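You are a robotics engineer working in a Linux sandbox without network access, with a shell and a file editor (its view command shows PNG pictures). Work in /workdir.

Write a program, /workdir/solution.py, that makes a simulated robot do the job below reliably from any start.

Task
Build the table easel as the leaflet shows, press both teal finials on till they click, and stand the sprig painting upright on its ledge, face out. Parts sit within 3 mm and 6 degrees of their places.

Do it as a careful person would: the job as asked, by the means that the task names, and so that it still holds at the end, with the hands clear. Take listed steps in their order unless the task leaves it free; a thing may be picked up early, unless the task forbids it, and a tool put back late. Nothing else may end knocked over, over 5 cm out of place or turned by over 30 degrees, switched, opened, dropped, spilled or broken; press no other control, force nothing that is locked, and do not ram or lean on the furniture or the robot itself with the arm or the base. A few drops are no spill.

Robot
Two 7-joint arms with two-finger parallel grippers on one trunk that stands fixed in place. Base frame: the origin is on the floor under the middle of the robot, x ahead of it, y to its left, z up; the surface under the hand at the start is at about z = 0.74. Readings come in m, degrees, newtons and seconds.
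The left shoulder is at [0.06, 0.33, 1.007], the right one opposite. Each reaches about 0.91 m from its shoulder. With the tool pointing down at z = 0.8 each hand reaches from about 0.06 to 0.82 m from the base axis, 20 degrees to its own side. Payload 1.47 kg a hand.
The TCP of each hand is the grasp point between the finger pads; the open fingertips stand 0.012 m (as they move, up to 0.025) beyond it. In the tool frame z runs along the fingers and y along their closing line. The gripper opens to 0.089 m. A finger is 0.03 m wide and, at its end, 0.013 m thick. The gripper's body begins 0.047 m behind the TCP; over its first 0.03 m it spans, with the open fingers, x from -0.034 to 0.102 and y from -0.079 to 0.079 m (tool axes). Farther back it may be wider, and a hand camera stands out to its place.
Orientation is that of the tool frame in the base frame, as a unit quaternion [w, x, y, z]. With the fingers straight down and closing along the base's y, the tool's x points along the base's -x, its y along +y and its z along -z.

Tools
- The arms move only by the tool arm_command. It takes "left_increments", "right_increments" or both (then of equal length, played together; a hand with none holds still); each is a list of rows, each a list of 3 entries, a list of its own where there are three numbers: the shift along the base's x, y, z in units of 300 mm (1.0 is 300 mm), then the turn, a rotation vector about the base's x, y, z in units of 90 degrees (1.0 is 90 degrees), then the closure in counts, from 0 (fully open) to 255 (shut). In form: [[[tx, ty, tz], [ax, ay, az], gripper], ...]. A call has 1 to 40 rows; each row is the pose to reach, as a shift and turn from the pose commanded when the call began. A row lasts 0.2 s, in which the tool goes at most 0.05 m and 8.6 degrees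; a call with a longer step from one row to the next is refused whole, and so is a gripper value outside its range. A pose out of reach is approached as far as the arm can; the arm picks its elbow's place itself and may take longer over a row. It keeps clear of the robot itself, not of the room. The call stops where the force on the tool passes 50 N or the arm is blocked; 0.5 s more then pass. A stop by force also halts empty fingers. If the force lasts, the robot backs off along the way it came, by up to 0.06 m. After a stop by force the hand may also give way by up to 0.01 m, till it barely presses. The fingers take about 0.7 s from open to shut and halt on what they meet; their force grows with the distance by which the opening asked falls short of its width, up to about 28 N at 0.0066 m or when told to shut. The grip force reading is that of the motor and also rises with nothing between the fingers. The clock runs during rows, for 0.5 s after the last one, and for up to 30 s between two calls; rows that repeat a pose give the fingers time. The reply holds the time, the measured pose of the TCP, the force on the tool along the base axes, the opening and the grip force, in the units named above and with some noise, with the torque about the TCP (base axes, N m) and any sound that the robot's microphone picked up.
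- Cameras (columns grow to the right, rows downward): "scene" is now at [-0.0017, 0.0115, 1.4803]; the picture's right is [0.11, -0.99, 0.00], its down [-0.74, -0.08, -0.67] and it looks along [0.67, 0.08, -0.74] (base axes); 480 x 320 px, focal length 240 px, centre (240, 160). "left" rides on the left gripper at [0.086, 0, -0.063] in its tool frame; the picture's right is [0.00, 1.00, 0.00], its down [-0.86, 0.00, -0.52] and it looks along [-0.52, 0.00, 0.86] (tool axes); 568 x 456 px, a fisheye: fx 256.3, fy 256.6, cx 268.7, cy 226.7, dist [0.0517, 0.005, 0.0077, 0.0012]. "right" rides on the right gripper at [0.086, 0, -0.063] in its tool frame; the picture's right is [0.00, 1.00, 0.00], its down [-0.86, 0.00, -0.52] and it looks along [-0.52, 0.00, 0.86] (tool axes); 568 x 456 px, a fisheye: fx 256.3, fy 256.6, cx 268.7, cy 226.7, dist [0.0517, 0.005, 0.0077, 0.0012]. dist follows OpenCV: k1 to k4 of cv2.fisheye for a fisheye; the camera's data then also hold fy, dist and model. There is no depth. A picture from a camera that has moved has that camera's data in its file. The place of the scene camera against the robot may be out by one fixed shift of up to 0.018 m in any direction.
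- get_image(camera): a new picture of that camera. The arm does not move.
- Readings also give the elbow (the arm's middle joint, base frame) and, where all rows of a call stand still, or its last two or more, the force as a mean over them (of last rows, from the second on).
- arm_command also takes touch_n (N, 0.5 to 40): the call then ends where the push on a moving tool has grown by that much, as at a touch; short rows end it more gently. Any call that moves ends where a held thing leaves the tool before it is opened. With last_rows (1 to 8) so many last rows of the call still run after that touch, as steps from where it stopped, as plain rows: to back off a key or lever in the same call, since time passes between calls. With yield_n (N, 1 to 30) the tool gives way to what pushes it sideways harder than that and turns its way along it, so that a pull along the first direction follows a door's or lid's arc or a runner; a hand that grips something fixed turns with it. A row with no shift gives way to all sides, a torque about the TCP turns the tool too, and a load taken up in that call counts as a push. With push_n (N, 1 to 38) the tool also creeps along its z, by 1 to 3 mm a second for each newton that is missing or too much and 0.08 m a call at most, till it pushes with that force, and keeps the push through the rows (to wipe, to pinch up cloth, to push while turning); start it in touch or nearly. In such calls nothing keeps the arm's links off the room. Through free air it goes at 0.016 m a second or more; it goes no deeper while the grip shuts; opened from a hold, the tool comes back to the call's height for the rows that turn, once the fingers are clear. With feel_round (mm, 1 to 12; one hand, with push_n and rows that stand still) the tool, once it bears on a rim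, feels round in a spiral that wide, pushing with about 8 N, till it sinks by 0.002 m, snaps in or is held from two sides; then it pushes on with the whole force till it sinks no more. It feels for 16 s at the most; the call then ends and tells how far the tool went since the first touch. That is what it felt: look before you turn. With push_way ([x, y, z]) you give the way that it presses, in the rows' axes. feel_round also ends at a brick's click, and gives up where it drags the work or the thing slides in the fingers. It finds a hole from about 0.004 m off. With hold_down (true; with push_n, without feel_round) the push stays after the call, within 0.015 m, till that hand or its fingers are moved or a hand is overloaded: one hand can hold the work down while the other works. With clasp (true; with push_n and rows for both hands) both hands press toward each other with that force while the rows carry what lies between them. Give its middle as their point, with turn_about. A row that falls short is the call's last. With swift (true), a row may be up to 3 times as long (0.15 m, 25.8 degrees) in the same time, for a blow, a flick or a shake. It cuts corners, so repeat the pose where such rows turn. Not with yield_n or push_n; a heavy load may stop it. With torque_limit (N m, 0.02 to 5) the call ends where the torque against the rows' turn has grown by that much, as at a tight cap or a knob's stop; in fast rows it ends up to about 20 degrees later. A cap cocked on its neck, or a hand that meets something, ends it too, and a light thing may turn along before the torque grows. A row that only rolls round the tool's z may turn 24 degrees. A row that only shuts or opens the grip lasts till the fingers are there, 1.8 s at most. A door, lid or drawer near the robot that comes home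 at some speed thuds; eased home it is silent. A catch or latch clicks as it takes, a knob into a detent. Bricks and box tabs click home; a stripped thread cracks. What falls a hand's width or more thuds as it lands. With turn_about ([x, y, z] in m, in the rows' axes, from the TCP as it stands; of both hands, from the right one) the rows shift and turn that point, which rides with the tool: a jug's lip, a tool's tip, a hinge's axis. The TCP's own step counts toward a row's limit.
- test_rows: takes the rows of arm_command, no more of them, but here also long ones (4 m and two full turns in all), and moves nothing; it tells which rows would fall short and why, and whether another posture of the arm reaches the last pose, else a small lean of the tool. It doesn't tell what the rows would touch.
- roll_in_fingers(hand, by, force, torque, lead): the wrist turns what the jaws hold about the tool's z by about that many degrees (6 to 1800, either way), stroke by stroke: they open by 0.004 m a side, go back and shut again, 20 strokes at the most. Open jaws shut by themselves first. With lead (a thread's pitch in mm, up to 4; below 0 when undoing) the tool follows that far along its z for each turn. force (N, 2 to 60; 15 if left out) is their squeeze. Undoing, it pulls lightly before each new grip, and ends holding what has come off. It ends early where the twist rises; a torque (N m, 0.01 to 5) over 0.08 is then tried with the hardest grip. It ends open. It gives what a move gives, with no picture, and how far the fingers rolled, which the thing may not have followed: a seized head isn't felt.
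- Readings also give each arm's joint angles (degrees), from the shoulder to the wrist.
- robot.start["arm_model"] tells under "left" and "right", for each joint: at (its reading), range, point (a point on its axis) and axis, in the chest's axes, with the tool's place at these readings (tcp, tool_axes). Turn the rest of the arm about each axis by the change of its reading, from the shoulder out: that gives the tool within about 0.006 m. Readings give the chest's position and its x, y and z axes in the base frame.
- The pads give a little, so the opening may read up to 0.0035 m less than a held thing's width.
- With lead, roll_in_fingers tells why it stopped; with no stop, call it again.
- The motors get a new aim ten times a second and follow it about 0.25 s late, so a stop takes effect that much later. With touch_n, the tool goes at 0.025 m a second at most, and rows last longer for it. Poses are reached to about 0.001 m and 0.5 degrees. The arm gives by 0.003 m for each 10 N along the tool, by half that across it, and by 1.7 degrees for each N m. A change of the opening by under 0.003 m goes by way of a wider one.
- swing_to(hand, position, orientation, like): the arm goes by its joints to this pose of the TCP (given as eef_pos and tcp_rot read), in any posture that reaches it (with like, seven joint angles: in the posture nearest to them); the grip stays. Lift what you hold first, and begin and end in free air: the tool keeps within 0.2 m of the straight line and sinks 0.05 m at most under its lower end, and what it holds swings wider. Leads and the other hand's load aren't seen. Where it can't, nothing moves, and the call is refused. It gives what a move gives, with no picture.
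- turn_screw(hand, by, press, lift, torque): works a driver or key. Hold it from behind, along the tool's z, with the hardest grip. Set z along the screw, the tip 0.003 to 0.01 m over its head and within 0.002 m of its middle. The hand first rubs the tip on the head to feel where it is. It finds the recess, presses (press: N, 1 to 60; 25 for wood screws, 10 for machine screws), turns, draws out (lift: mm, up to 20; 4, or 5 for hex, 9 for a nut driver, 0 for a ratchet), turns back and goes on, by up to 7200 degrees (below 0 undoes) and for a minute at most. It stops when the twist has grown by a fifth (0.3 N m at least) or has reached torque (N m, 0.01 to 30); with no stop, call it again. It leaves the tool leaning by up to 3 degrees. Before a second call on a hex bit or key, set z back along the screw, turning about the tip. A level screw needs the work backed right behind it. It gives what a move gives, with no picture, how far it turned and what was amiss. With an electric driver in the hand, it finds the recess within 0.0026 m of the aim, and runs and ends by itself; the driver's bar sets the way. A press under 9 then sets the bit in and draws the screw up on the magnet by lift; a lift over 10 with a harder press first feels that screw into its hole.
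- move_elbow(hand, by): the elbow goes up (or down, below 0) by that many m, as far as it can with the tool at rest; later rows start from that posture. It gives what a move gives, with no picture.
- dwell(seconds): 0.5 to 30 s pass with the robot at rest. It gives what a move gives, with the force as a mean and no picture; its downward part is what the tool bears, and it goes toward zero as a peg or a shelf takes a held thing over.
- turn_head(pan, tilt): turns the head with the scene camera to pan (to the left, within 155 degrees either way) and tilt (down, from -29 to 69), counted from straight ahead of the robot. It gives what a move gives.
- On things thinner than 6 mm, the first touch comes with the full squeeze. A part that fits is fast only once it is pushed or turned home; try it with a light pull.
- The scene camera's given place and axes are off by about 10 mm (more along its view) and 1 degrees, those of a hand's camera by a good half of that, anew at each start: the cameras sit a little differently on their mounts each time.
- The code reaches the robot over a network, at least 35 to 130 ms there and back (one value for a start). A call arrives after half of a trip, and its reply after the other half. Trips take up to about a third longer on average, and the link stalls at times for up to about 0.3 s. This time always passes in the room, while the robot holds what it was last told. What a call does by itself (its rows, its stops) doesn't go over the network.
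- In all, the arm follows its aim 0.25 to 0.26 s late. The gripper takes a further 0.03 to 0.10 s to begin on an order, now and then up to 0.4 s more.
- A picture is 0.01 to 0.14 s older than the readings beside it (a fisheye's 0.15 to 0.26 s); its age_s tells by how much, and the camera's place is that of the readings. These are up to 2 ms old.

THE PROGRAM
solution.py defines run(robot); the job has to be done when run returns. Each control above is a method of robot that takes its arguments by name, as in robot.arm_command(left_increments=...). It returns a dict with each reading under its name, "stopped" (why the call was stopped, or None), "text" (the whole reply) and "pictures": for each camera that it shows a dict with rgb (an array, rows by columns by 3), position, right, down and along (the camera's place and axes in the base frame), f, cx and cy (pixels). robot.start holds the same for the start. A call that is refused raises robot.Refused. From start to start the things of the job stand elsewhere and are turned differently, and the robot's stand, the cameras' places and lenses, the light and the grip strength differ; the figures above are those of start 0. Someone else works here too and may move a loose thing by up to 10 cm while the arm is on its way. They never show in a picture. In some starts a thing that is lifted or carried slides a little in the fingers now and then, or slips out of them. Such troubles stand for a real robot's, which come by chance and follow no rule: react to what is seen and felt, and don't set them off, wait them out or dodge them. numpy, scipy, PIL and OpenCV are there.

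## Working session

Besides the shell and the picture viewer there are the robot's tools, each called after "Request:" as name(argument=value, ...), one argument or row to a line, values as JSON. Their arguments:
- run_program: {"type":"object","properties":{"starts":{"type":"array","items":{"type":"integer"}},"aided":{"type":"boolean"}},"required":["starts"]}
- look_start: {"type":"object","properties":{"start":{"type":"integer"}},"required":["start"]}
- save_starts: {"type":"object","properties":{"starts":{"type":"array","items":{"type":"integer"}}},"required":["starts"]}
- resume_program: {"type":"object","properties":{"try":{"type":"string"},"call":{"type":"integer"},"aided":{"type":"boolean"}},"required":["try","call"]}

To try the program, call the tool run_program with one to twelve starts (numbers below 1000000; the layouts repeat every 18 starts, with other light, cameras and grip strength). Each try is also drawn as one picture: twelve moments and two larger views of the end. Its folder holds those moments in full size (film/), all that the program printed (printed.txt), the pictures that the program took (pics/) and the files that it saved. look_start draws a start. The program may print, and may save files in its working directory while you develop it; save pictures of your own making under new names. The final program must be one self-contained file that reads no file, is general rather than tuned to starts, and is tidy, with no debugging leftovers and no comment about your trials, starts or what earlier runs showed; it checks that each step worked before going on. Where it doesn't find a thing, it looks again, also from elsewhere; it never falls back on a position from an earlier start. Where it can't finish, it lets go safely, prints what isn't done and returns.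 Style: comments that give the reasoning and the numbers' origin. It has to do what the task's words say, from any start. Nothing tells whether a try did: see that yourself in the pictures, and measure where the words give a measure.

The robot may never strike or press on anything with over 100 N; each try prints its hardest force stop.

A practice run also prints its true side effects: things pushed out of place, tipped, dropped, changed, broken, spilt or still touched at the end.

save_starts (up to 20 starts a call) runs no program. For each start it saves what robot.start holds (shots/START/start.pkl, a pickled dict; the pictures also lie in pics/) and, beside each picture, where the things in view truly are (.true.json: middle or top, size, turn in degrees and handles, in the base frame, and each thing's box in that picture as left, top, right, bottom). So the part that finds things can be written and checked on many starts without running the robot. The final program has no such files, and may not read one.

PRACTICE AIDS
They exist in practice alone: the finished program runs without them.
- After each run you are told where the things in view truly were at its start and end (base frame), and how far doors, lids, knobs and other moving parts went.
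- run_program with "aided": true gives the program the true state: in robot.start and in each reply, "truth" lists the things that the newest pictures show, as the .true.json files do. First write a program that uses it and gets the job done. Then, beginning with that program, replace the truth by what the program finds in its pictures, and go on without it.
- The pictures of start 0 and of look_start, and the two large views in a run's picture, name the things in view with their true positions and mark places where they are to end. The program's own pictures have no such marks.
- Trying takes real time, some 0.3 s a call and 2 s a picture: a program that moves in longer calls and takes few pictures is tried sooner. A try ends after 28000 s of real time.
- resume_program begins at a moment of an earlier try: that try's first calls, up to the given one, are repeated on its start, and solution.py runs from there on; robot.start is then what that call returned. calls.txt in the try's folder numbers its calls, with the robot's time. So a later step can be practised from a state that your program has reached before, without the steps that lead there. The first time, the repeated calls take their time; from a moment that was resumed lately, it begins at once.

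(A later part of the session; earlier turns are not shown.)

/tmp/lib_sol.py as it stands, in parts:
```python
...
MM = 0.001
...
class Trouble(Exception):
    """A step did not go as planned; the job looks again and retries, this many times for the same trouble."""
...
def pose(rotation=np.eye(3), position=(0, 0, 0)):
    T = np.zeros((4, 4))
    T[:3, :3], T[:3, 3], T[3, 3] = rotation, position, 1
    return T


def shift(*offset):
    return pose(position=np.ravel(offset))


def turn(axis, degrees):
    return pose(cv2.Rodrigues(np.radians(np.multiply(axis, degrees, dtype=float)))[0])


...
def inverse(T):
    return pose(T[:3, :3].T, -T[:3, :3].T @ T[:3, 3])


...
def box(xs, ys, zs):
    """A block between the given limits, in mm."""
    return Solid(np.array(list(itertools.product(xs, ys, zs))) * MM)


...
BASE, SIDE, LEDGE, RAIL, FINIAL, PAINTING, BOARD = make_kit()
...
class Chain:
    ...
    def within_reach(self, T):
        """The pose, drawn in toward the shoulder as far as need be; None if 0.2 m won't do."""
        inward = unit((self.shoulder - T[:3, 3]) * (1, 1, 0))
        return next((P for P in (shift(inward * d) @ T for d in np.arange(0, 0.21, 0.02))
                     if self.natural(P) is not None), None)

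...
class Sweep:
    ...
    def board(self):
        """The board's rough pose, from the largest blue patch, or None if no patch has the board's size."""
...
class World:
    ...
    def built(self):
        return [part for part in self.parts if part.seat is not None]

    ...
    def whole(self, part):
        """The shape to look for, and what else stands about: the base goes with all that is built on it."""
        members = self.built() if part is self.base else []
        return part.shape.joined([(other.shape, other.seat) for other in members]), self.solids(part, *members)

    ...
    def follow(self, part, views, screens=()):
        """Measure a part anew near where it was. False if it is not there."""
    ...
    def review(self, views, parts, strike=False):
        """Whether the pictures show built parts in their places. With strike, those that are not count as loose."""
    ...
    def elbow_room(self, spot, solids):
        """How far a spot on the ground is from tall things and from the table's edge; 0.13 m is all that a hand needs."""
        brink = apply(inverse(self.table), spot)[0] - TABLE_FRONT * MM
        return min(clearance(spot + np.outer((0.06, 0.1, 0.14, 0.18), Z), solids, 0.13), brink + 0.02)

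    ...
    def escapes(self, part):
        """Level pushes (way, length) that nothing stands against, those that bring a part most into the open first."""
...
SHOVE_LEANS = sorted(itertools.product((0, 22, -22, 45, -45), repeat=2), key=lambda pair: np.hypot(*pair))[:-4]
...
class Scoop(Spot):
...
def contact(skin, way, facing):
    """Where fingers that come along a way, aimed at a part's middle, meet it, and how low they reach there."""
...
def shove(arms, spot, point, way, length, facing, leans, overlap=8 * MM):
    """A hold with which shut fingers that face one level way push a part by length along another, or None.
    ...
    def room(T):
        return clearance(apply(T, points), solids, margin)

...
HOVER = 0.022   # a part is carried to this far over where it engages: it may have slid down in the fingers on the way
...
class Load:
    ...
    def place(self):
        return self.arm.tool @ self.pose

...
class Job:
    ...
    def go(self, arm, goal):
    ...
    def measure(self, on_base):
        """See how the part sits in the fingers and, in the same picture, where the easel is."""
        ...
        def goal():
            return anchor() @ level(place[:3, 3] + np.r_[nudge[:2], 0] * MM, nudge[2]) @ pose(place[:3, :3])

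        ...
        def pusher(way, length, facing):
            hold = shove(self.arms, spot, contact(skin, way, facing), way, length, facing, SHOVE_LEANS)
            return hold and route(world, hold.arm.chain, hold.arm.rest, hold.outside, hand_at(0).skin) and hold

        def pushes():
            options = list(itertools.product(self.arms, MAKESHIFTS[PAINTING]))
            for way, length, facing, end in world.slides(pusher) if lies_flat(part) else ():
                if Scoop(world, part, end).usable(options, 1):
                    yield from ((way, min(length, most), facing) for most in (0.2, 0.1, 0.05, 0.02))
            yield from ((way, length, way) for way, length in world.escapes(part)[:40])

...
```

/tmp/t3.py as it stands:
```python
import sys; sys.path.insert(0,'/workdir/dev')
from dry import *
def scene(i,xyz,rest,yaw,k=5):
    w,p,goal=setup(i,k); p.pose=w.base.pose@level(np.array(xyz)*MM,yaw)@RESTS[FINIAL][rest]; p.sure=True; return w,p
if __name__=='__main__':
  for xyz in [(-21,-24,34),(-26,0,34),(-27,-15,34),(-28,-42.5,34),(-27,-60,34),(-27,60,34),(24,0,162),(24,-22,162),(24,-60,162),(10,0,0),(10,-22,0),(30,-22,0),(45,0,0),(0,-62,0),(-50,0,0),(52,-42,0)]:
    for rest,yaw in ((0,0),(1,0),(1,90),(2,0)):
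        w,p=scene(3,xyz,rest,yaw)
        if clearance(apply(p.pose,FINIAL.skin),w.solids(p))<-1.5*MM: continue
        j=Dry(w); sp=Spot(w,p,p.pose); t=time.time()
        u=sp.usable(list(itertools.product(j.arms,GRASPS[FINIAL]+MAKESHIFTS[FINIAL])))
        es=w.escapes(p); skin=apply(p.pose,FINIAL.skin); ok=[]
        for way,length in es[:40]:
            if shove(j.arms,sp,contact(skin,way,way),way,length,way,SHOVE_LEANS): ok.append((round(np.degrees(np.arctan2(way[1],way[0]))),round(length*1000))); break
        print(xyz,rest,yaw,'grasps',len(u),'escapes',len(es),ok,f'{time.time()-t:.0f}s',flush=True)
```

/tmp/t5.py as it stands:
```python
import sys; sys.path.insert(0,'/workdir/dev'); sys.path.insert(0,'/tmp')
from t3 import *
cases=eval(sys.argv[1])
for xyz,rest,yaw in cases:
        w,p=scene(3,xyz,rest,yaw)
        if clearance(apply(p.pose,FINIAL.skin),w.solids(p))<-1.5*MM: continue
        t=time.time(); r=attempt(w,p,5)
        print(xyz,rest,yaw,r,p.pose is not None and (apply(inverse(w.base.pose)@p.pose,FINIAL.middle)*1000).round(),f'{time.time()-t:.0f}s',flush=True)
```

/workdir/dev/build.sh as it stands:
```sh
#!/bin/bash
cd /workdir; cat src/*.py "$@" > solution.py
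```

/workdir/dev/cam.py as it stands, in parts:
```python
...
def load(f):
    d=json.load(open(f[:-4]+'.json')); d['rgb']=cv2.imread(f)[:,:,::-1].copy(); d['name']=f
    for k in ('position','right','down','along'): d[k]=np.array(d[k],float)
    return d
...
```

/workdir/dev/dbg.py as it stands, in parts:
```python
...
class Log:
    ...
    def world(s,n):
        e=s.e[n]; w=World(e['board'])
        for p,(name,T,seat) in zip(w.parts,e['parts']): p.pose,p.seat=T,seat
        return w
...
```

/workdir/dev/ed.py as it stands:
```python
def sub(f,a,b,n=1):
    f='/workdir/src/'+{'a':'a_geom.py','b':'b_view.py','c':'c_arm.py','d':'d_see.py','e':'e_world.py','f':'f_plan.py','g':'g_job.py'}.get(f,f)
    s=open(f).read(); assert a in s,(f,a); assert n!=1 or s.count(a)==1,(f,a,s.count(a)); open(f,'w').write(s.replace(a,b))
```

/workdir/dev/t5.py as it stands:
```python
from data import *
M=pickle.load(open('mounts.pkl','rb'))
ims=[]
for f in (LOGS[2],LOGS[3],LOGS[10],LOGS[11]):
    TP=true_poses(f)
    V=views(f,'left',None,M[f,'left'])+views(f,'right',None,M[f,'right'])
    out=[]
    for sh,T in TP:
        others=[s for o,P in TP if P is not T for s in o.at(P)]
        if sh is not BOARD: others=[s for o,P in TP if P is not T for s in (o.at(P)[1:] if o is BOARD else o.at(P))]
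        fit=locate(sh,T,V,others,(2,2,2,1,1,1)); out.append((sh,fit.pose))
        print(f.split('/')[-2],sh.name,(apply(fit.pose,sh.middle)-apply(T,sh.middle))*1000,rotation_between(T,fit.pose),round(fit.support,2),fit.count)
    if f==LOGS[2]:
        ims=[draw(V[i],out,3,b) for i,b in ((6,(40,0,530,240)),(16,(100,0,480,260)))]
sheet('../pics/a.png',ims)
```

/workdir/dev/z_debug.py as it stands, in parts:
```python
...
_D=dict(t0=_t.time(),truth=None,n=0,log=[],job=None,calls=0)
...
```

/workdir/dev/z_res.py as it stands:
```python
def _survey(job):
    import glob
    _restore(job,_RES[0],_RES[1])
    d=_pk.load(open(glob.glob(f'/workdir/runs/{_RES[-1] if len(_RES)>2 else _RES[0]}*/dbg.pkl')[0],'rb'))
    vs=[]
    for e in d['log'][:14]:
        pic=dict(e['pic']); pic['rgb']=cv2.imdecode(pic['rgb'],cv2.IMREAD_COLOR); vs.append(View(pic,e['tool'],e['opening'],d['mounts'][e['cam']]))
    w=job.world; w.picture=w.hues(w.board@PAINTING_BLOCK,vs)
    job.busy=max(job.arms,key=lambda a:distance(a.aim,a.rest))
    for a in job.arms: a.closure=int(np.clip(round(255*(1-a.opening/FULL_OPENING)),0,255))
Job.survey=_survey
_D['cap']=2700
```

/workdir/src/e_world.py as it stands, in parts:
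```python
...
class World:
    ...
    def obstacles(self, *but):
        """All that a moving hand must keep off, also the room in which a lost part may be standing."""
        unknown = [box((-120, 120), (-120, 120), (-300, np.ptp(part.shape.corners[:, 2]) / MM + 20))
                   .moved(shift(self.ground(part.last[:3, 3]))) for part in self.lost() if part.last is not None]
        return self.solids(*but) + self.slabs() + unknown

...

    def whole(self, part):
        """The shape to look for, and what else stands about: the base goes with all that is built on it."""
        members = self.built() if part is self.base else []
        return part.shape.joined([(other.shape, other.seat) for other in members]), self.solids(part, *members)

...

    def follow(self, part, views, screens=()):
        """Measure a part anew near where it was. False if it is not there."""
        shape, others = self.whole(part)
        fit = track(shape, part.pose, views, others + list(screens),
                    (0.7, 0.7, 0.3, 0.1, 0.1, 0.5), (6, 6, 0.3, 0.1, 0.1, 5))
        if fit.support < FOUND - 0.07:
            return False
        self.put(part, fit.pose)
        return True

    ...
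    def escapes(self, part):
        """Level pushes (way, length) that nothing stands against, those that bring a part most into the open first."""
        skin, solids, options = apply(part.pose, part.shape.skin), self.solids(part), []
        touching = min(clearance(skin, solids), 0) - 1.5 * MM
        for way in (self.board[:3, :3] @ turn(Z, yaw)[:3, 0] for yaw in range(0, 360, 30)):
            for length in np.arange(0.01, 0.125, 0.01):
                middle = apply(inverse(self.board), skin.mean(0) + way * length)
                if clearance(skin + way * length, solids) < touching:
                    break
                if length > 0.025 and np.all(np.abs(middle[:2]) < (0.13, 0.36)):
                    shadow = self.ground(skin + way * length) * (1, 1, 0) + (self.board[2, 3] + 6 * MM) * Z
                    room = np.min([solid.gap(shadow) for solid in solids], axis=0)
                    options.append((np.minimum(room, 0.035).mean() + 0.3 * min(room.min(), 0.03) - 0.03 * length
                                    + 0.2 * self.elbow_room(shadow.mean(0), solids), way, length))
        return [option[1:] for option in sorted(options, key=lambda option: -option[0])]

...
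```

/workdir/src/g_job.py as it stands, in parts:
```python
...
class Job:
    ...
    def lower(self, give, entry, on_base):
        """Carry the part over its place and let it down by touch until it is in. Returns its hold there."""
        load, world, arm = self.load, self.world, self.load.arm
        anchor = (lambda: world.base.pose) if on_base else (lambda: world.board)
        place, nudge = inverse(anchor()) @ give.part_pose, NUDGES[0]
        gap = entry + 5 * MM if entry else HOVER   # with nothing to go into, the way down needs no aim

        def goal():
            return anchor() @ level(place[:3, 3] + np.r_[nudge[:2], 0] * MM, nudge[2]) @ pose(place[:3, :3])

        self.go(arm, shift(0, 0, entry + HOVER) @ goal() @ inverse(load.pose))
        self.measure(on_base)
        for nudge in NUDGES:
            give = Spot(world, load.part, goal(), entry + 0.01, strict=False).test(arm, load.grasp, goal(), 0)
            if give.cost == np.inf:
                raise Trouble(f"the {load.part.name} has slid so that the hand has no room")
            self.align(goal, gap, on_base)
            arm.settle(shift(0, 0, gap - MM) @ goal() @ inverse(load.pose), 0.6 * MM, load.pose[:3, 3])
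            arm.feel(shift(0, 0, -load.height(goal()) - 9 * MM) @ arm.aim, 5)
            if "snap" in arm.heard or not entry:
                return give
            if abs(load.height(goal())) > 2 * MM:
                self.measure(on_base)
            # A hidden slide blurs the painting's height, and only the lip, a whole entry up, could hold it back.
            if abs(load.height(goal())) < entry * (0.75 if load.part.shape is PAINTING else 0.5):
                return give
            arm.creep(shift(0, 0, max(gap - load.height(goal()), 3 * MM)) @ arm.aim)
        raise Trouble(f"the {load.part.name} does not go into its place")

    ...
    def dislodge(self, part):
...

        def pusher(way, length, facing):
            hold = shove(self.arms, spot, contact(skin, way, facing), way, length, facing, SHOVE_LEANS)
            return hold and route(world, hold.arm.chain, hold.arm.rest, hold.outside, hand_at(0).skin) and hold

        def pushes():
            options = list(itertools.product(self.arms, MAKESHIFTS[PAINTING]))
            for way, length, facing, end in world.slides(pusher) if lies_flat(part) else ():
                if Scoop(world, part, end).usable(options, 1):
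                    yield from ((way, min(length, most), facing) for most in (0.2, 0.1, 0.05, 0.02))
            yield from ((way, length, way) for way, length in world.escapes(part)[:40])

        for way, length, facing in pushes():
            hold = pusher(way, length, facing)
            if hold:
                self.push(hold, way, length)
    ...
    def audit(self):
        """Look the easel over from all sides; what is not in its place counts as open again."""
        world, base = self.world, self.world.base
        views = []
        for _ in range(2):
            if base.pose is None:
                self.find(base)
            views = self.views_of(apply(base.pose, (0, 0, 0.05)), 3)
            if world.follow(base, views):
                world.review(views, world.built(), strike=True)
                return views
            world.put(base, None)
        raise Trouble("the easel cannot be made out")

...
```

```bash
cd /workdir; cat src/c_arm.py | sed -n 1,202p
```

```text
# ---------------------------------------------------------------- arms

FINGERS_DOWN = pose(np.diag([1.0, -1.0, -1.0]))   # camera on the far side: the wrist's last joint is mid-range


class Chain:
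    """An arm's kinematics from the model in robot.start; angles in radians."""

    def __init__(self, model, chest):
        self.zero = np.radians(model["at"])
        self.low, self.high = np.radians(model["range"]).T
        self.low[4], self.high[4] = np.radians([-115, 115])   # farther round, the wrist has flipped and can't get back
        self.points, self.axes = apply(chest, model["point"]), unit(np.array(model["axis"])) @ chest[:3, :3].T
        self.tool = chest @ pose(Rotation.from_matrix(np.transpose(model["tool_axes"])).as_matrix(), model["tcp"])
        self.shoulder = self.points[0]
        # Places to work at keep this far from the joints' ends, for the robot picks its elbow a little
        # differently and a straightened arm gets stuck. Ways between them may use up a third of that.
        self.margins = np.radians([[10, 10, 10, 42, 10, 10, 24], [10, 10, 10, 6, 10, 10, 24]])

    def forward(self, q):
        """The tool's pose, and a point on and the direction of each joint's axis."""
        R, t, points, axes = np.eye(3), np.zeros(3), np.empty((7, 3)), np.empty((7, 3))
        for i, rotation in enumerate((q - self.zero)[:, None] * self.axes):
            points[i], axes[i] = R @ self.points[i] + t, R @ self.axes[i]
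            R = R @ cv2.Rodrigues(rotation)[0]
            t = points[i] - R @ self.points[i]
        return pose(R, t) @ self.tool, points, axes

    def solve(self, T, q, rounds=12, strict=True):
        """Joint angles near q for the pose T, with the elbow kept up; None if there are none."""
        weight, margins = np.array([1, 1, 1, 0.3, 0.3, 0.3]), self.margins * (1 if strict else 0.67)
        for count in range(rounds):
            tool, points, axes = self.forward(q)
            error = np.append(T[:3, 3] - tool[:3, 3], np.radians(rotation_between(tool, T))) * weight
            if count and np.linalg.norm(error) < 0.001:
                return q
            jacobian = np.vstack([np.cross(axes, tool[:3, 3] - points).T, axes.T]) * weight[:, None]
            back = jacobian.T @ np.linalg.inv(jacobian @ jacobian.T + 1e-4 * np.eye(6))
            change = back @ error
            if count < rounds / 2:
                change -= (np.eye(7) - back @ jacobian)[:, 2] * 0.3 * q[2]
            q = np.clip(q + change * min(1, 0.4 / (np.abs(change).max() + 1e-9)),
                        self.low + margins[0], self.high - margins[1])
        return None

    def roll(self, T):
        """How far the tool is turned from the direction in which the arm reaches out to it."""
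        x, y, _ = T[:3, 3] - self.shoulder
        yaw = np.arctan2(T[1, 0] + T[0, 1], T[0, 0] - T[1, 1])
        return (np.arctan2(y, x) - yaw + np.pi) % (2 * np.pi) - np.pi

    def near(self, T):
        """A quick test that rules out poses far out of reach: the wrist lies some 0.24 m behind the TCP."""
        return np.linalg.norm(apply(T, (0, 0, -0.24)) - self.shoulder) < 0.73

    def natural(self, T, strict=True):
        """The plain elbow-up posture for a pose, or None."""
        x, y, _ = T[:3, 3] - self.shoulder
        mirror = np.sign(self.axes[0, 2])   # the left arm's odd joints count backwards
        guess = np.array([np.arctan2(y, x) * mirror, 0.1, 0, 1.8, 0, 1.3, self.roll(T) * mirror])
        return self.solve(T, guess, 24, strict) if self.near(T) else None

    def within_reach(self, T):
        """The pose, drawn in toward the shoulder as far as need be; None if 0.2 m won't do."""
        inward = unit((self.shoulder - T[:3, 3]) * (1, 1, 0))
        return next((P for P in (shift(inward * d) @ T for d in np.arange(0, 0.21, 0.02))
                     if self.natural(P) is not None), None)

    def halfway(self, A, B):
        """The pose between two, turned the way round that the wrist can go."""
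        T = pose(turn(rotation_between(A, B), 0.5)[:3, :3] @ A[:3, :3], (A[:3, 3] + B[:3, 3]) / 2)
        if abs(self.roll(T) - (self.roll(A) + self.roll(B)) / 2) > np.pi / 2:
            T = T @ turn(Z, 180)
        return T

    def wrist_room(self, q, solids):
        """How far the wrist and the forearm, as balls of 55 mm radius, are from solids and from the robot's body."""
        _, points, axes = self.forward(q)
        wrist = np.linspace(points[6] + axes[6] * ((points[5] - points[6]) @ axes[6]), points[5], 3)
        # By test_rows, the wrist must stay 0.06 m before the shoulders and 0.24 m from the other one.
        chest = (wrist - self.shoulder)[:, 0].min() - 0.06
        other_arm = np.linalg.norm(wrist - self.shoulder * (1, -1, 1), axis=1).min() - 0.24
        balls = np.vstack([wrist, np.linspace(points[5], points[3], 6)[1:]])
        return min(clearance(balls, solids, 0.08) - 0.055, chest, other_arm)


class Arm:
    """One arm: its readings, the pose it was last told, and its basic moves."""

    def __init__(self, robot, readings, name):
        self.robot, self.readings, self.name = robot, readings, name
        self.sign = 1 if name == "left" else -1
        chest = pose(np.transpose(readings["chest axes"]), readings["chest position"])
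        self.chain = Chain(robot.start["arm_model"][name], chest)
        self.aim, self.closure = self.tool, 0
        self.mount = None   # the camera's pose in the tool frame, once calibrated
        self.heard = ""
        self.strained = False   # whether it has fallen short of a pose since it last took the plain posture
        self.rest = level((0.33, 0.52 * self.sign, 1.1), 30 * self.sign) @ FINGERS_DOWN

    def reading(self, key):
        return np.array(self.readings[f"{self.name}_{key}"], float)

    @property
    def tool(self):
        return pose(Rotation.from_quat(np.roll(self.reading("tcp_rot"), -1)).as_matrix(), self.reading("eef_pos"))

    @property
    def opening(self):
        return float(self.reading("width"))

    @property
    def joints(self):
        return np.radians(self.reading("joint angles"))

    def twist(self):
        """By how much the farthest joint is off the plain posture."""
        plain = self.chain.natural(self.tool, strict=False)
        return 180 if plain is None else np.degrees(np.abs(self.joints - plain).max())

    def call(self, control, **arguments):
        try:
            reply = getattr(self.robot, control)(**arguments)
        except self.robot.Refused as refusal:
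            raise Trouble(f"the robot refused: {refusal}") from None
        self.readings.update(reply)
        self.heard += " ".join(line for line in reply["text"].splitlines() if line.startswith("heard"))
        return reply

    def play(self, poses, **options):
        """Go through poses, one a row. Returns why the arm stopped early, or None."""
        for first in range(0, len(poses), 40):
            part = poses[first:first + 40]
            rows = [[((T[:3, 3] - self.aim[:3, 3]) / 0.3).tolist(), (rotation_between(self.aim, T) / 90).tolist(),
                     self.closure] for T in part]
            reply = self.call("arm_command", **{self.name + "_increments": rows}, **options)
            why = reply["stopped"] or ("out of reach" if "out of reach" in reply["text"] else None)
            if not why:
                self.aim = part[-1]
                continue
            self.aim, self.strained = self.tool, self.strained or why == "out of reach"
            if "row's line" in reply["text"]:   # after a touch the aim stays on the way, beside the tool
                way = along([part[0]] + part, 0.2 * MM, 0.5)
                self.aim = min(way, key=lambda T: distance(T, self.aim))
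            return why
        return None

    def move(self, *poses, step=0.04, **options):
        """Go straight from pose to pose; the last row is repeated so that the arm is at rest afterwards."""
        rows = along([self.aim, *poses], step, np.clip(step * 250, 2, 7.5))
        return self.play(rows + rows[-1:], **options)

    def travel(self, *poses, step=0.04):
        far = distance(self.aim, poses[-1]) > 0.06
        why = self.move(*poses, step=step)
        if why:
            raise Trouble(f"the {self.name} arm stopped: {why}")
        if far:   # rows count from the robot's own aim, which a stop leaves a little unknown: learn it back
            self.aim = shift(0.3 * (self.tool[:3, 3] - self.aim[:3, 3])) @ self.aim

    def feel(self, target, force, step=2 * MM):
        """Go slowly to a pose; True if something was touched on the way."""
        why = self.move(target, step=step, touch_n=force)
        if why and "as much as was asked" not in why:
            raise Trouble(f"the {self.name} arm stopped: {why}")
        return bool(why)

    def creep(self, target):
        """A short move close to things, on which nothing should be met."""
        if self.feel(target, 6, step=5 * MM):
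            raise Trouble(f"the {self.name} hand met something")

    def settle(self, target, within, point=(0, 0, 0)):
        """Bring a point of the tool closely to its place: the joints stick by about 1 mm, the readings show it."""
        for _ in range(4):
            error = apply(target, point) - apply(self.tool, point)
            twist = rotation_between(self.tool, target)
            if np.linalg.norm(error * (1, 1, 0.4)) < within and np.linalg.norm(twist) < 0.5:
                return
            aim = pose(turn(twist, 0.7 * (np.linalg.norm(twist) > 0.25))[:3, :3] @ self.aim[:3, :3])
            aim[:3, 3] = apply(self.aim, point) + 0.7 * error - apply(aim, point)
            self.travel(aim, step=0.01)

    def grip(self, opening):
        closure = int(np.clip(round(255 * (1 - opening / FULL_OPENING)), 0, 255))
        if closure != self.closure:
            self.closure = closure
            self.play([self.aim] * 3)

    def swing(self, T):
        """Take the plain posture at a pose in free air."""
        q = self.chain.natural(T)
        self.call("swing_to", hand=self.name, position=T[:3, 3].tolist(), like=np.degrees(q).tolist(),
                  orientation=np.roll(Rotation.from_matrix(T[:3, :3]).as_quat(), 1).tolist())
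        self.aim, self.strained = self.tool, False

    def look(self):
        time.sleep(0.4)   # a picture is a quarter second old: the arm must have been at rest by then
        picture = self.call("get_image", camera=self.name)["pictures"][self.name]
        return View(picture, self.tool, self.opening, self.mount)
```

```bash
cd /workdir; cat > /tmp/e1.py <<'EOF'
import sys; sys.path.insert(0,'/workdir/dev')
from ed import sub
sub('g','''        self.go(arm, shift(0, 0, entry + HOVER) @ goal() @ inverse(load.pose))
        self.measure(on_base)
''','''        hover = shift(0, 0, entry + HOVER) @ goal() @ inverse(load.pose)
        if on_base and load.part.shape is FINIAL:   # it comes from outside: between the sides no finger would reach it
            beside = arm.chain.within_reach(shift(1.5 * place[1, 3] * anchor()[:3, 1]) @ hover)
            self.go(arm, hover if beside is None else beside)
        self.go(arm, hover)
        self.measure(on_base)
''')
sub('g','''        def pusher(way, length, facing):
            hold = shove(self.arms, spot, contact(skin, way, facing), way, length, facing, SHOVE_LEANS)
''','''        def pusher(way, length, facing, aside=0):
            point = contact(skin, way, facing) + aside * np.cross(Z, facing)
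            hold = shove(self.arms, spot, point, way, length, facing, SHOVE_LEANS)
''')
sub('g','''            yield from ((way, length, way) for way, length in world.escapes(part)[:40])

        for way, length, facing in pushes():
            hold = pusher(way, length, facing)
''','''            for asides in ([0], [0.01, -0.01]):   # close to a wall, the rim of the pads has to do
                yield from ((way, length, way, aside) for way, length in world.escapes(part) for aside in asides)

        for way, length, *how in pushes():
            hold = pusher(way, length, *how)
''')
sub('e','''        for way in (self.board[:3, :3] @ turn(Z, yaw)[:3, 0] for yaw in range(0, 360, 30)):
            for length in np.arange(0.01, 0.125, 0.01):''','''        for way in (self.base.pose[:3, :3] @ turn(Z, yaw)[:3, 0] for yaw in range(0, 360, 30)):
            ends = []
            for length in np.arange(0.01, 0.125, 0.01):''')
sub('e','''                    options.append((np.minimum(room, 0.035).mean() + 0.3 * min(room.min(), 0.03) - 0.03 * length
                                    + 0.2 * self.elbow_room(shadow.mean(0), solids), way, length))
''','''                    ends.append((np.minimum(room, 0.035).mean() + 0.3 * min(room.min(), 0.03) - 0.03 * length
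                                 + 0.2 * self.elbow_room(shadow.mean(0), solids), way, length))
            options += sorted(ends, key=lambda end: -end[0])[::4]
''')
EOF
python3 /tmp/e1.py; (timeout 560 python3 /tmp/t5.py "[((20,-62,0),0,0),((-20,-62,0),1,90),((0,62,0),1,0),((54,-42,0),1,90),((45,0,0),1,90),((-27,-60,34),1,0)]" > /tmp/o1 2>&1 &  timeout 560 python3 /tmp/t5.py "[((0,-62,0),0,0),((0,-62,0),1,0),((-54,0,0),1,90),((-28,-42.5,34),1,90),((-54,-42,0),0,0)]" > /tmp/o2 2>&1; wait); cat /tmp/o1 /tmp/o2
```

```text
(20, -62, 0) 0 0 ('ok', ['pick32', 'put32', 'pick0', 'put0']) [ 24. -42. 174.] 31s
(-20, -62, 0) 1 90 ('the finial cannot be taken where it lies', []) [-20. -62.  11.] 27s
(0, 62, 0) 1 0 ('the finial cannot be taken where it lies', []) [ 0. 62. 11.] 33s
(45, 0, 0) 1 90 ('the finial cannot be taken where it lies', []) [45.  0. 11.] 34s
(-27, -60, 34) 1 0 ('ok', ['pick60', 'put58', 'pick25', 'put54', 'pick0', 'put0']) [ 24. -42. 174.] 33s
(0, -62, 0) 0 0 ('the finial cannot be taken where it lies', []) [  0. -62.  12.] 44s
(0, -62, 0) 1 0 ('the finial cannot be taken where it lies', []) [  0. -62.  11.] 31s
(-54, 0, 0) 1 90 ('ok', ['pick32', 'put10', 'pick25', 'put54', 'pick0', 'put0']) [ 24. -42. 174.] 38s
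(-28, -42.5, 34) 1 90 ('ok', ['push80', 'pick10', 'put10', 'pick25', 'put54', 'pick0', 'put0']) [ 24. -42. 174.] 62s
```

```bash
cd /workdir; sed -n 192,212p runs/042_start47/calls.txt | cut -c1-150; cat > /tmp/cfg.py <<'EOF'
_RES=('042_start47',64)
_D['cap']=900
_s0=Job.survey
def _s1(job):
    _s0(job); p=[p for p in job.world.parts if p.shape is FINIAL and p.seat is None][0]; p.pose=None; p.last=shift(0.417,0.058,0.95)
Job.survey=_s1
EOF
dev/build.sh dev/z_debug.py dev/z_res.py /tmp/cfg.py; (nohup python3 dev/dry.py 2345 1 > /tmp/dry1.txt 2>&1 &)
```

```text
192 536.0 s arm_command
193 538.6 s arm_command
194 539.1 s get_image
195 540.8 s arm_command
196 543.0 s arm_command
197 548.9 s arm_command
198 550.5 s arm_command
199 551.8 s arm_command
200 552.8 s arm_command
201 558.1 s arm_command
202 561.8 s arm_command
203 563.3 s arm_command
204 563.8 s get_image
205 572.4 s arm_command
206 572.8 s get_image
207 578.1 s arm_command
208 578.5 s get_image
209 590.9 s arm_command
210 591.4 s get_image
211 600.0 s arm_command
212 600.4 s get_image
```

Request:
resume_program(
  try="042_start47",
  call=208,
  aided=true,
)

```text
start 47: the program ran to its end; ended at 805 s after 82 calls; force stops 8, the hardest at 62 N; side effects: te knob1 on the floor; te side0 is still touched; picture: runs/043_start47/film.png
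truly, at the start (base frame, m): easel side middle [0.431, 0.29, 0.841], turned -90.0 degrees; easel side middle [0.432, -0.09, 0.841], turned -90.0 degrees; easel ledge middle [0.569, 0.445, 0.756], turned -23.0 degrees; easel top rail middle [0.586, 0.154, 0.752], turned -102.0 degrees; sprig painting middle [0.567, -0.18, 0.801], turned -90.0 degrees; teal finial middle [0.41, 0.338, 0.757], turned -46.0 degrees; teal finial middle [0.548, -0.096, 0.757], turned 132.0 degrees; easel base middle [0.432, 0.1, 0.755], turned -90.0 degrees; blue project board middle [0.492, 0.1, 0.754], turned -90.0 degrees; table easel leaflet middle [0.764, 0.096, 0.873], turned -90.0 degrees
truly, at the end (base frame, m): easel side middle [0.432, 0.143, 0.843], turned -88.0 degrees; easel side middle [0.434, 0.06, 0.843], turned -89.0 degrees; easel ledge middle [0.297, 0.088, 0.75], turned -86.0 degrees; easel top rail middle [0.586, 0.154, 0.752], turned -102.0 degrees; sprig painting middle [0.567, -0.18, 0.801], turned -90.0 degrees; teal finial middle [0.419, -0.26, 0.757], turned 150.0 degrees; easel base middle [0.434, 0.102, 0.755], turned -89.0 degrees; blue project board middle [0.492, 0.1, 0.754], turned -90.0 degrees; table easel leaflet middle [0.764, 0.096, 0.873], turned -90.0 degrees; red t-shirt middle [0.462, -0.65, 0.742]
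Trying again: the easel is not where it was.
l passed its limit at 58 N (the readings are from after the stop); the commanded pose is now the measured one.
l passed its limit at 59 N (the readings are from after the stop); the commanded pose is now the measured one.
l passed its limit at 57 N (the readings are from after the stop); the commanded pose is now the measured one.
l passed its limit at 61 N (the readings are from after the stop); the commanded pose is now the measured one.
l passed its limit at 60 N (the readings are from after the stop); the commanded pose is now the measured one.
l passed its limit at 62 N (the readings are from after the stop); the commanded pose is now the measured one.
l passed its limit at 60 N (the readings are from after the stop); the commanded pose is now the measured one.
l passed its limit at 62 N (the readings are from after the stop); the commanded pose is now the measured one.
end, clock
```

```bash
cd /workdir; cat runs/043_start47/log.txt | cut -c1-220 | head -70; tail -30 runs/043_start47/calls.txt
```

```text
[571s c0 p0] STEP right finial
[571s c0 p0]   find
[599s c6 p3]   search 
      finial LOST
[709s c38 p17]   search 
      finial [410.  338.2 745.7] tilt 0 err [0.  0.2 0.2] yaw -8.2
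[741s c44 p19]   confirm finial True 0.84 0.52 0.35 0.37 0.35 0.33 0.38 0.39 0.41 0.43 tilt 0 head 29 err [-0.2  0.2  0.2] yaw -15.1
[748s c44 p19]   pick finial left at [409.8 338.2 776.4] lean 0 roll -88 grasp [ 0.   0.  30.7] open 41 cost 0.1
[768s c47 p20]     track finial s=0.77 n=70 d=[ 0.2 -0.5  0.1] r=[ 0. -0.  0.] 
[775s c50 p21]     track finial s=0.72 n=72 d=[ 0.2 -0.1  0.1] r=[0. 0. 0.] 
[777s c51 p21]   gripped w=22.6 dq=[-31.   0.  31.   0.  -1.   0.   1.]
[800s c55 p22]     track finial in hand s=0.80 n=49 d=[-0.   0.3 -0.2] r=[-0.2 -0.1 -0. ] err [-0.7  0.1 -0.3] yaw 44.3
[801s c55 p22]     track base s=0.41 n=833 d=[ 1.1  0.4 -0. ] r=[-0.  -0.1 -0.6] 
Trying again: the easel is not where it was.
[801s c55 p22]   recover
[805s c56 p23]     track finial in hand s=0.83 n=49 d=[ 0.1  0.  -0.1] r=[-0.  -0.1  0. ] err [-0.8  0.  -0.2] yaw 44.3
[805s c56 p23]   set_down
[817s c58 p24]     track finial in hand s=0.78 n=49 d=[-0.2  0.   0. ] r=[ 0. -0.  0.] err [ 0.   0.1 -0.9] yaw 44.4
[822s c60 p25]     track finial in hand s=0.84 n=48 d=[-0.7 -0.   0.7] r=[0.  2.6 0. ] err [-0.2  0.4 -0.5] yaw 44.2
[827s c62 p26]     track finial in hand s=0.84 n=48 d=[-0. -0.  0.] r=[ 0. -0.  0.] err [-0.6  1.3 -0.5] yaw 44.3
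[834s c64 p26]     feel 5N -> True short by [0.4 0.  9.4] F=[ 0.3 -0.1 -0.1] 
[836s c65 p26]   release
[839s c67 p26]   audit
[872s c74 p29]     track base s=0.44 n=2807 d=[ 1.1  0.2 -0.1] r=[-0.1 -0.1 -0.3] 
[872s c74 p29]   find
[881s c75 p29]     STOPPED stopped in row 21 (left hand): the force on the tool passed its limit at 58 N (the readings are from after the stop); the commanded pose is now the measured one [453.  123.5 889.4]
Trying again: the left arm stopped: stopped in row 21 (left hand): the force on the tool passed its limit at 58 N (the readings are from after the stop); the commanded pose is now the measured one.
[881s c75 p29]   recover
[881s c75 p29]   audit
[881s c75 p29]   find
[884s c76 p29]     STOPPED stopped in row 6 (left hand): the force on the tool passed its limit at 59 N (the readings are from after the stop); the commanded pose is now the measured one [452.  129.8 886.8]
Trying again: the left arm stopped: stopped in row 6 (left hand): the force on the tool passed its limit at 59 N (the readings are from after the stop); the commanded pose is now the measured one.
[884s c76 p29]   recover
[884s c76 p29]   audit
[884s c76 p29]   find
[887s c77 p29]     STOPPED stopped in row 6 (left hand): the force on the tool passed its limit at 57 N (the readings are from after the stop); the commanded pose is now the measured one [451.3 132.3 887.1]
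Trying again: the left arm stopped: stopped in row 6 (left hand): the force on the tool passed its limit at 57 N (the readings are from after the stop); the commanded pose is now the measured one.
[887s c77 p29]   recover
[887s c77 p29]   audit
[887s c77 p29]   find
[889s c78 p29]     STOPPED stopped in row 5 (left hand): the force on the tool passed its limit at 61 N (the readings are from after the stop); the commanded pose is now the measured one [451.9 131.4 887.4]
Trying again: the left arm stopped: stopped in row 5 (left hand): the force on the tool passed its limit at 61 N (the readings are from after the stop); the commanded pose is now the measured one.
[889s c78 p29]   recover
[889s c78 p29]   audit
[889s c78 p29]   find
[892s c79 p29]     STOPPED stopped in row 5 (left hand): the force on the tool passed its limit at 60 N (the readings are from after the stop); the commanded pose is now the measured one [451.8 131.8 887.3]
Trying again: the left arm stopped: stopped in row 5 (left hand): the force on the tool passed its limit at 60 N (the readings are from after the stop); the commanded pose is now the measured one.
[892s c79 p29]   recover
[892s c79 p29]   audit
[892s c79 p29]   find
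[895s c80 p29]     STOPPED stopped in row 5 (left hand): the force on the tool passed its limit at 62 N (the readings are from after the stop); the commanded pose is now the measured one [451.1 131.7 887. ]
Trying again: the left arm stopped: stopped in row 5 (left hand): the force on the tool passed its limit at 62 N (the readings are from after the stop); the commanded pose is now the measured one.
[895s c80 p29]   recover
[895s c80 p29]   audit
[895s c80 p29]   find
[897s c81 p29]     STOPPED stopped in row 5 (left hand): the force on the tool passed its limit at 60 N (the readings are from after the stop); the commanded pose is now the measured one [451.3 132.  887. ]
Trying again: the left arm stopped: stopped in row 5 (left hand): the force on the tool passed its limit at 60 N (the readings are from after the stop); the commanded pose is now the measured one.
[897s c81 p29]   recover
[897s c81 p29]   audit
[897s c81 p29]   find
[900s c82 p29]     STOPPED stopped in row 5 (left hand): the force on the tool passed its limit at 62 N (the readings are from after the stop); the commanded pose is now the measured one [451.3 131.6 887. ]
Trying again: the left arm stopped: stopped in row 5 (left hand): the force on the tool passed its limit at 62 N (the readings are from after the stop); the commanded pose is now the measured one.
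[900s c82 p29]   recover
[900s c82 p29]   audit
[900s c82 p29]   find
Traceback (most recent call last):
  File "solution.py", line 2519, in run
    try: _run(_R(robot))
         ~~~~^^^^^^^^^^^
  File "solution.py", line 2406, in run
261 735.9 s arm_command
262 738.3 s arm_command
263 738.8 s get_image
264 740.7 s get_image
265 747.1 s arm_command
266 747.6 s get_image
267 749.1 s arm_command
268 749.6 s get_image
269 751.3 s arm_command
270 751.8 s get_image
271 753.3 s arm_command
272 756.5 s arm_command
273 757.9 s arm_command
274 759.2 s arm_command
275 760.8 s arm_command
276 767.8 s arm_command
277 769.4 s arm_command
278 769.8 s get_image
279 778.5 s arm_command
280 778.9 s get_image
281 784.3 s arm_command
282 784.7 s get_image
283 793.0 s arm_command
284 794.9 s arm_command
285 796.6 s arm_command
286 798.2 s arm_command
287 799.9 s arm_command
288 801.5 s arm_command
289 803.2 s arm_command
290 804.8 s arm_command
```

View /workdir/runs/043_start47/film.png

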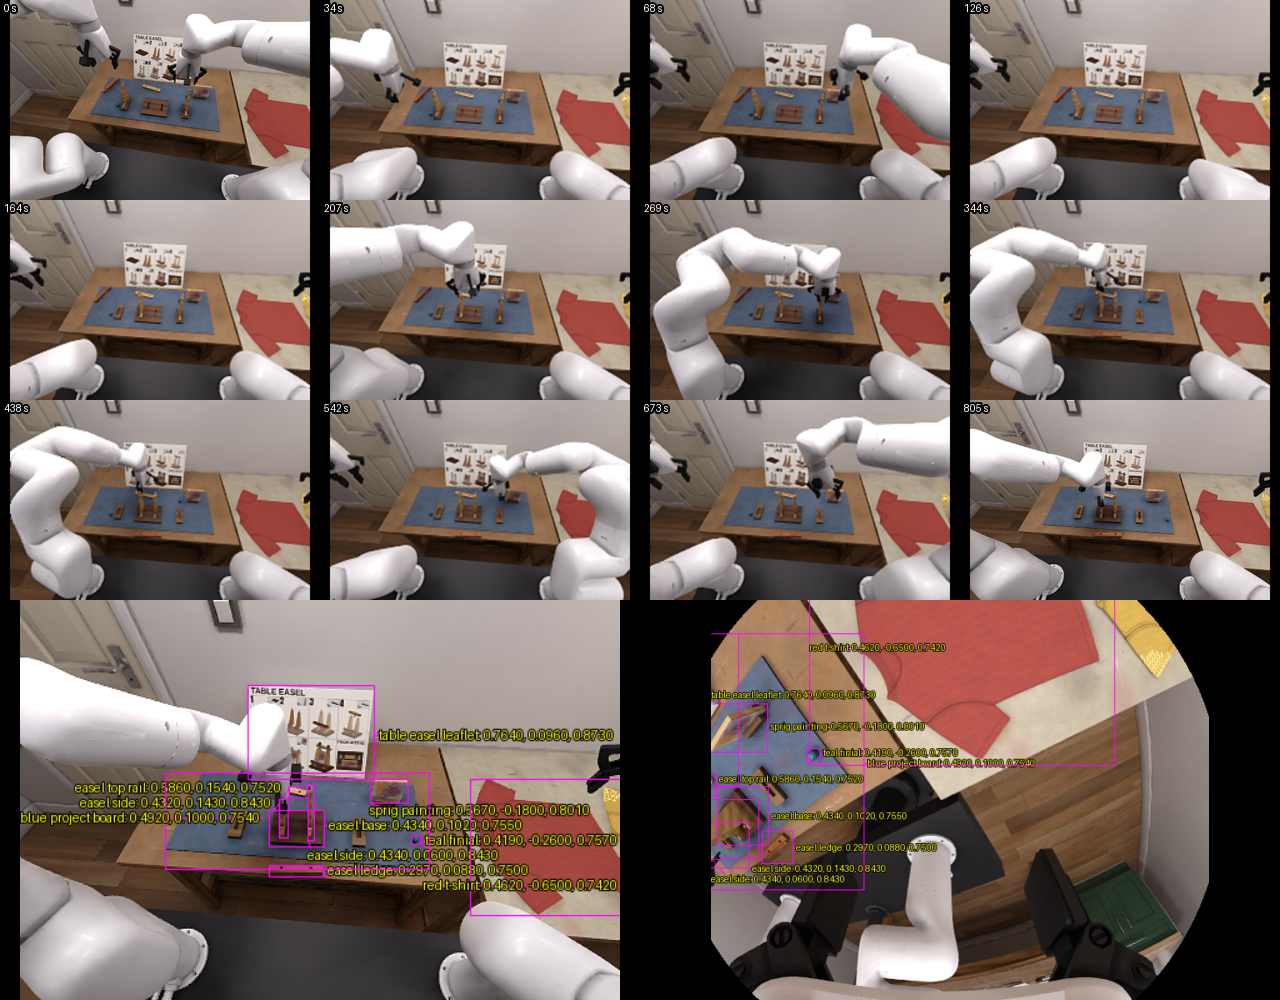

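```bash
cd /workdir; cat > /tmp/e1.py <<'EOF'
import sys; sys.path.insert(0,'/workdir/dev')
from ed import sub
sub('e','''        unknown = [box((-120, 120), (-120, 120), (-300, np.ptp(part.shape.corners[:, 2]) / MM + 20))
''','''        unknown = [box((-120, 120), (-120, 120), (-300, np.ptp(self.whole(part)[0].corners[:, 2]) / MM + 20))
''')
sub('e','''    def whole(self, part):
        """The shape to look for, and what else stands about: the base goes with all that is built on it."""
        members = self.built() if part is self.base else []
''','''    def whole(self, part, bare=False):
        """The shape to look for, and what else stands about: unless bare, the base goes with all that is built on it."""
        members = self.built() if part is self.base and not bare else []
''')
sub('e','''    def follow(self, part, views, screens=()):
        """Measure a part anew near where it was. False if it is not there."""
        shape, others = self.whole(part)
''','''    def follow(self, part, views, screens=(), bare=False):
        """Measure a part anew near where it was. False if it is not there."""
        shape, others = self.whole(part, bare)
''')
sub('g','''            if world.follow(base, views):
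                world.review(views, world.built(), strike=True)''','''            if world.follow(base, views) or world.follow(base, views, bare=True):   # parts may have come off
                world.review(views, world.built(), strike=True)''')
sub('c','''        if why:
            raise Trouble(f"the {self.name} arm stopped: {why}")
        if far:''','''        if why:
            raise self.mishap(why)
        if far:''')
sub('c','''            raise Trouble(f"the {self.name} arm stopped: {why}")
        return bool(why)''','''            raise self.mishap(why)
        return bool(why)''')
sub('c','''    def travel(self, *poses, step=0.04):''','''    def mishap(self, why):
        if "passed its limit" in why:
            return Bump("a hand ran into something")
        return Trouble(f"the {self.name} arm " + ("fell short of a pose" if why == "out of reach" else "was stopped"))

    def travel(self, *poses, step=0.04):''')
sub('c','''class Chain:''','''class Bump(Trouble):
    """A hand has met something hard at speed; that is not to happen again and again."""
    patience = 2


class Chain:''')
EOF
python3 /tmp/e1.py; grep -h "STOPPED" runs/*/log.txt | sed 's/[0-9.-]\+//g' | cut -c1-230 | sort | uniq -c | sort -rn | head -20; cat /tmp/dry1.txt
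```

```text
      4 [s c p]     STOPPED stopped in row  (left hand): the held thing left the tool; the commanded pose is now the measured one [  ]
      4 [s c p]     STOPPED stopped in row  (left hand): the force on the tool passed its limit at  N (the readings are from after the stop); the commanded pose is now the measured one [   ]
      3 [s c p]     STOPPED stopped in row  (left hand): the force on the tool passed its limit at  N (the readings are from after the stop); the commanded pose is now the measured one [  ]
      2 [s c p]     STOPPED stopped in row  (left hand): the held thing left the tool; the commanded pose is now the measured one [   ]
      1 [s c p]     STOPPED stopped in row  (right hand): the held thing left the tool; the commanded pose is now the measured one [   ]
      1 [s c p]     STOPPED stopped in row  (right hand): the held thing left the tool; the commanded pose is now the measured one [    ]
      1 [s c p]     STOPPED stopped in row  (left hand): the force on the tool passed its limit at  N (the readings are from after the stop); the commanded pose is now the measured one [    ]
ledge {'ok i': 4, 'ok iti': 8, 'ok ititi': 5, 'ok ii': 1} 277s
rail {'ok iti': 11, 'ok i': 6, 'ok uuiti': 1} 297s
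  4 6 0 ends high ['push30'] [531.  95. 776.] tilt 180 30s
  4 13 0 ok ['pick36', 'put22', 'ttip', 'pick0', 'put0', 'pick25', 'put54', 'pick0', 'put0'] [536.  42. 776.] tilt 180 62s
  4 15 0 ok ['pick36', 'put22', 'ttip', 'pick10', 'put18', 'pick25', 'put54', 'pick0', 'put0'] [597. 104. 758.] tilt 180 64s
left finial {'ok ui': 1, 'ok iti': 3, 'ok uii': 1, 'ok i': 3, 'ok ii': 3, 'ends high': 1, 'ok iii': 2, 'ok itii': 2, 'ok itiii': 2} 491s
```

```bash
cd /workdir; cat > /tmp/e1.py <<'EOF'
import sys; sys.path.insert(0,'/workdir/dev')
from ed import sub
sub('c','''        if "passed its limit" in why:
            return Bump("a hand ran into something")
        return Trouble(f"the {self.name} arm " + ("fell short of a pose" if why == "out of reach" else "was stopped"))
''','''        if why == "out of reach":
            return Trouble(f"the {self.name} arm fell short of a pose")
        return Trouble("the part slipped out") if "left the tool" in why else Bump("a hand ran into something")
''')
EOF
python3 /tmp/e1.py; dev/build.sh; python3 -c "import ast;ast.parse(open('solution.py').read())"; wc solution.py; cat /tmp/dry1.txt | tail -3
```

```text
  2422  16724 128513 solution.py
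  4 13 0 ok ['pick36', 'put22', 'ttip', 'pick0', 'put0', 'pick25', 'put54', 'pick0', 'put0'] [536.  42. 776.] tilt 180 62s
  4 15 0 ok ['pick36', 'put22', 'ttip', 'pick10', 'put18', 'pick25', 'put54', 'pick0', 'put0'] [597. 104. 758.] tilt 180 64s
left finial {'ok ui': 1, 'ok iti': 3, 'ok uii': 1, 'ok i': 3, 'ok ii': 3, 'ends high': 1, 'ok iii': 2, 'ok itii': 2, 'ok itiii': 2} 491s
```

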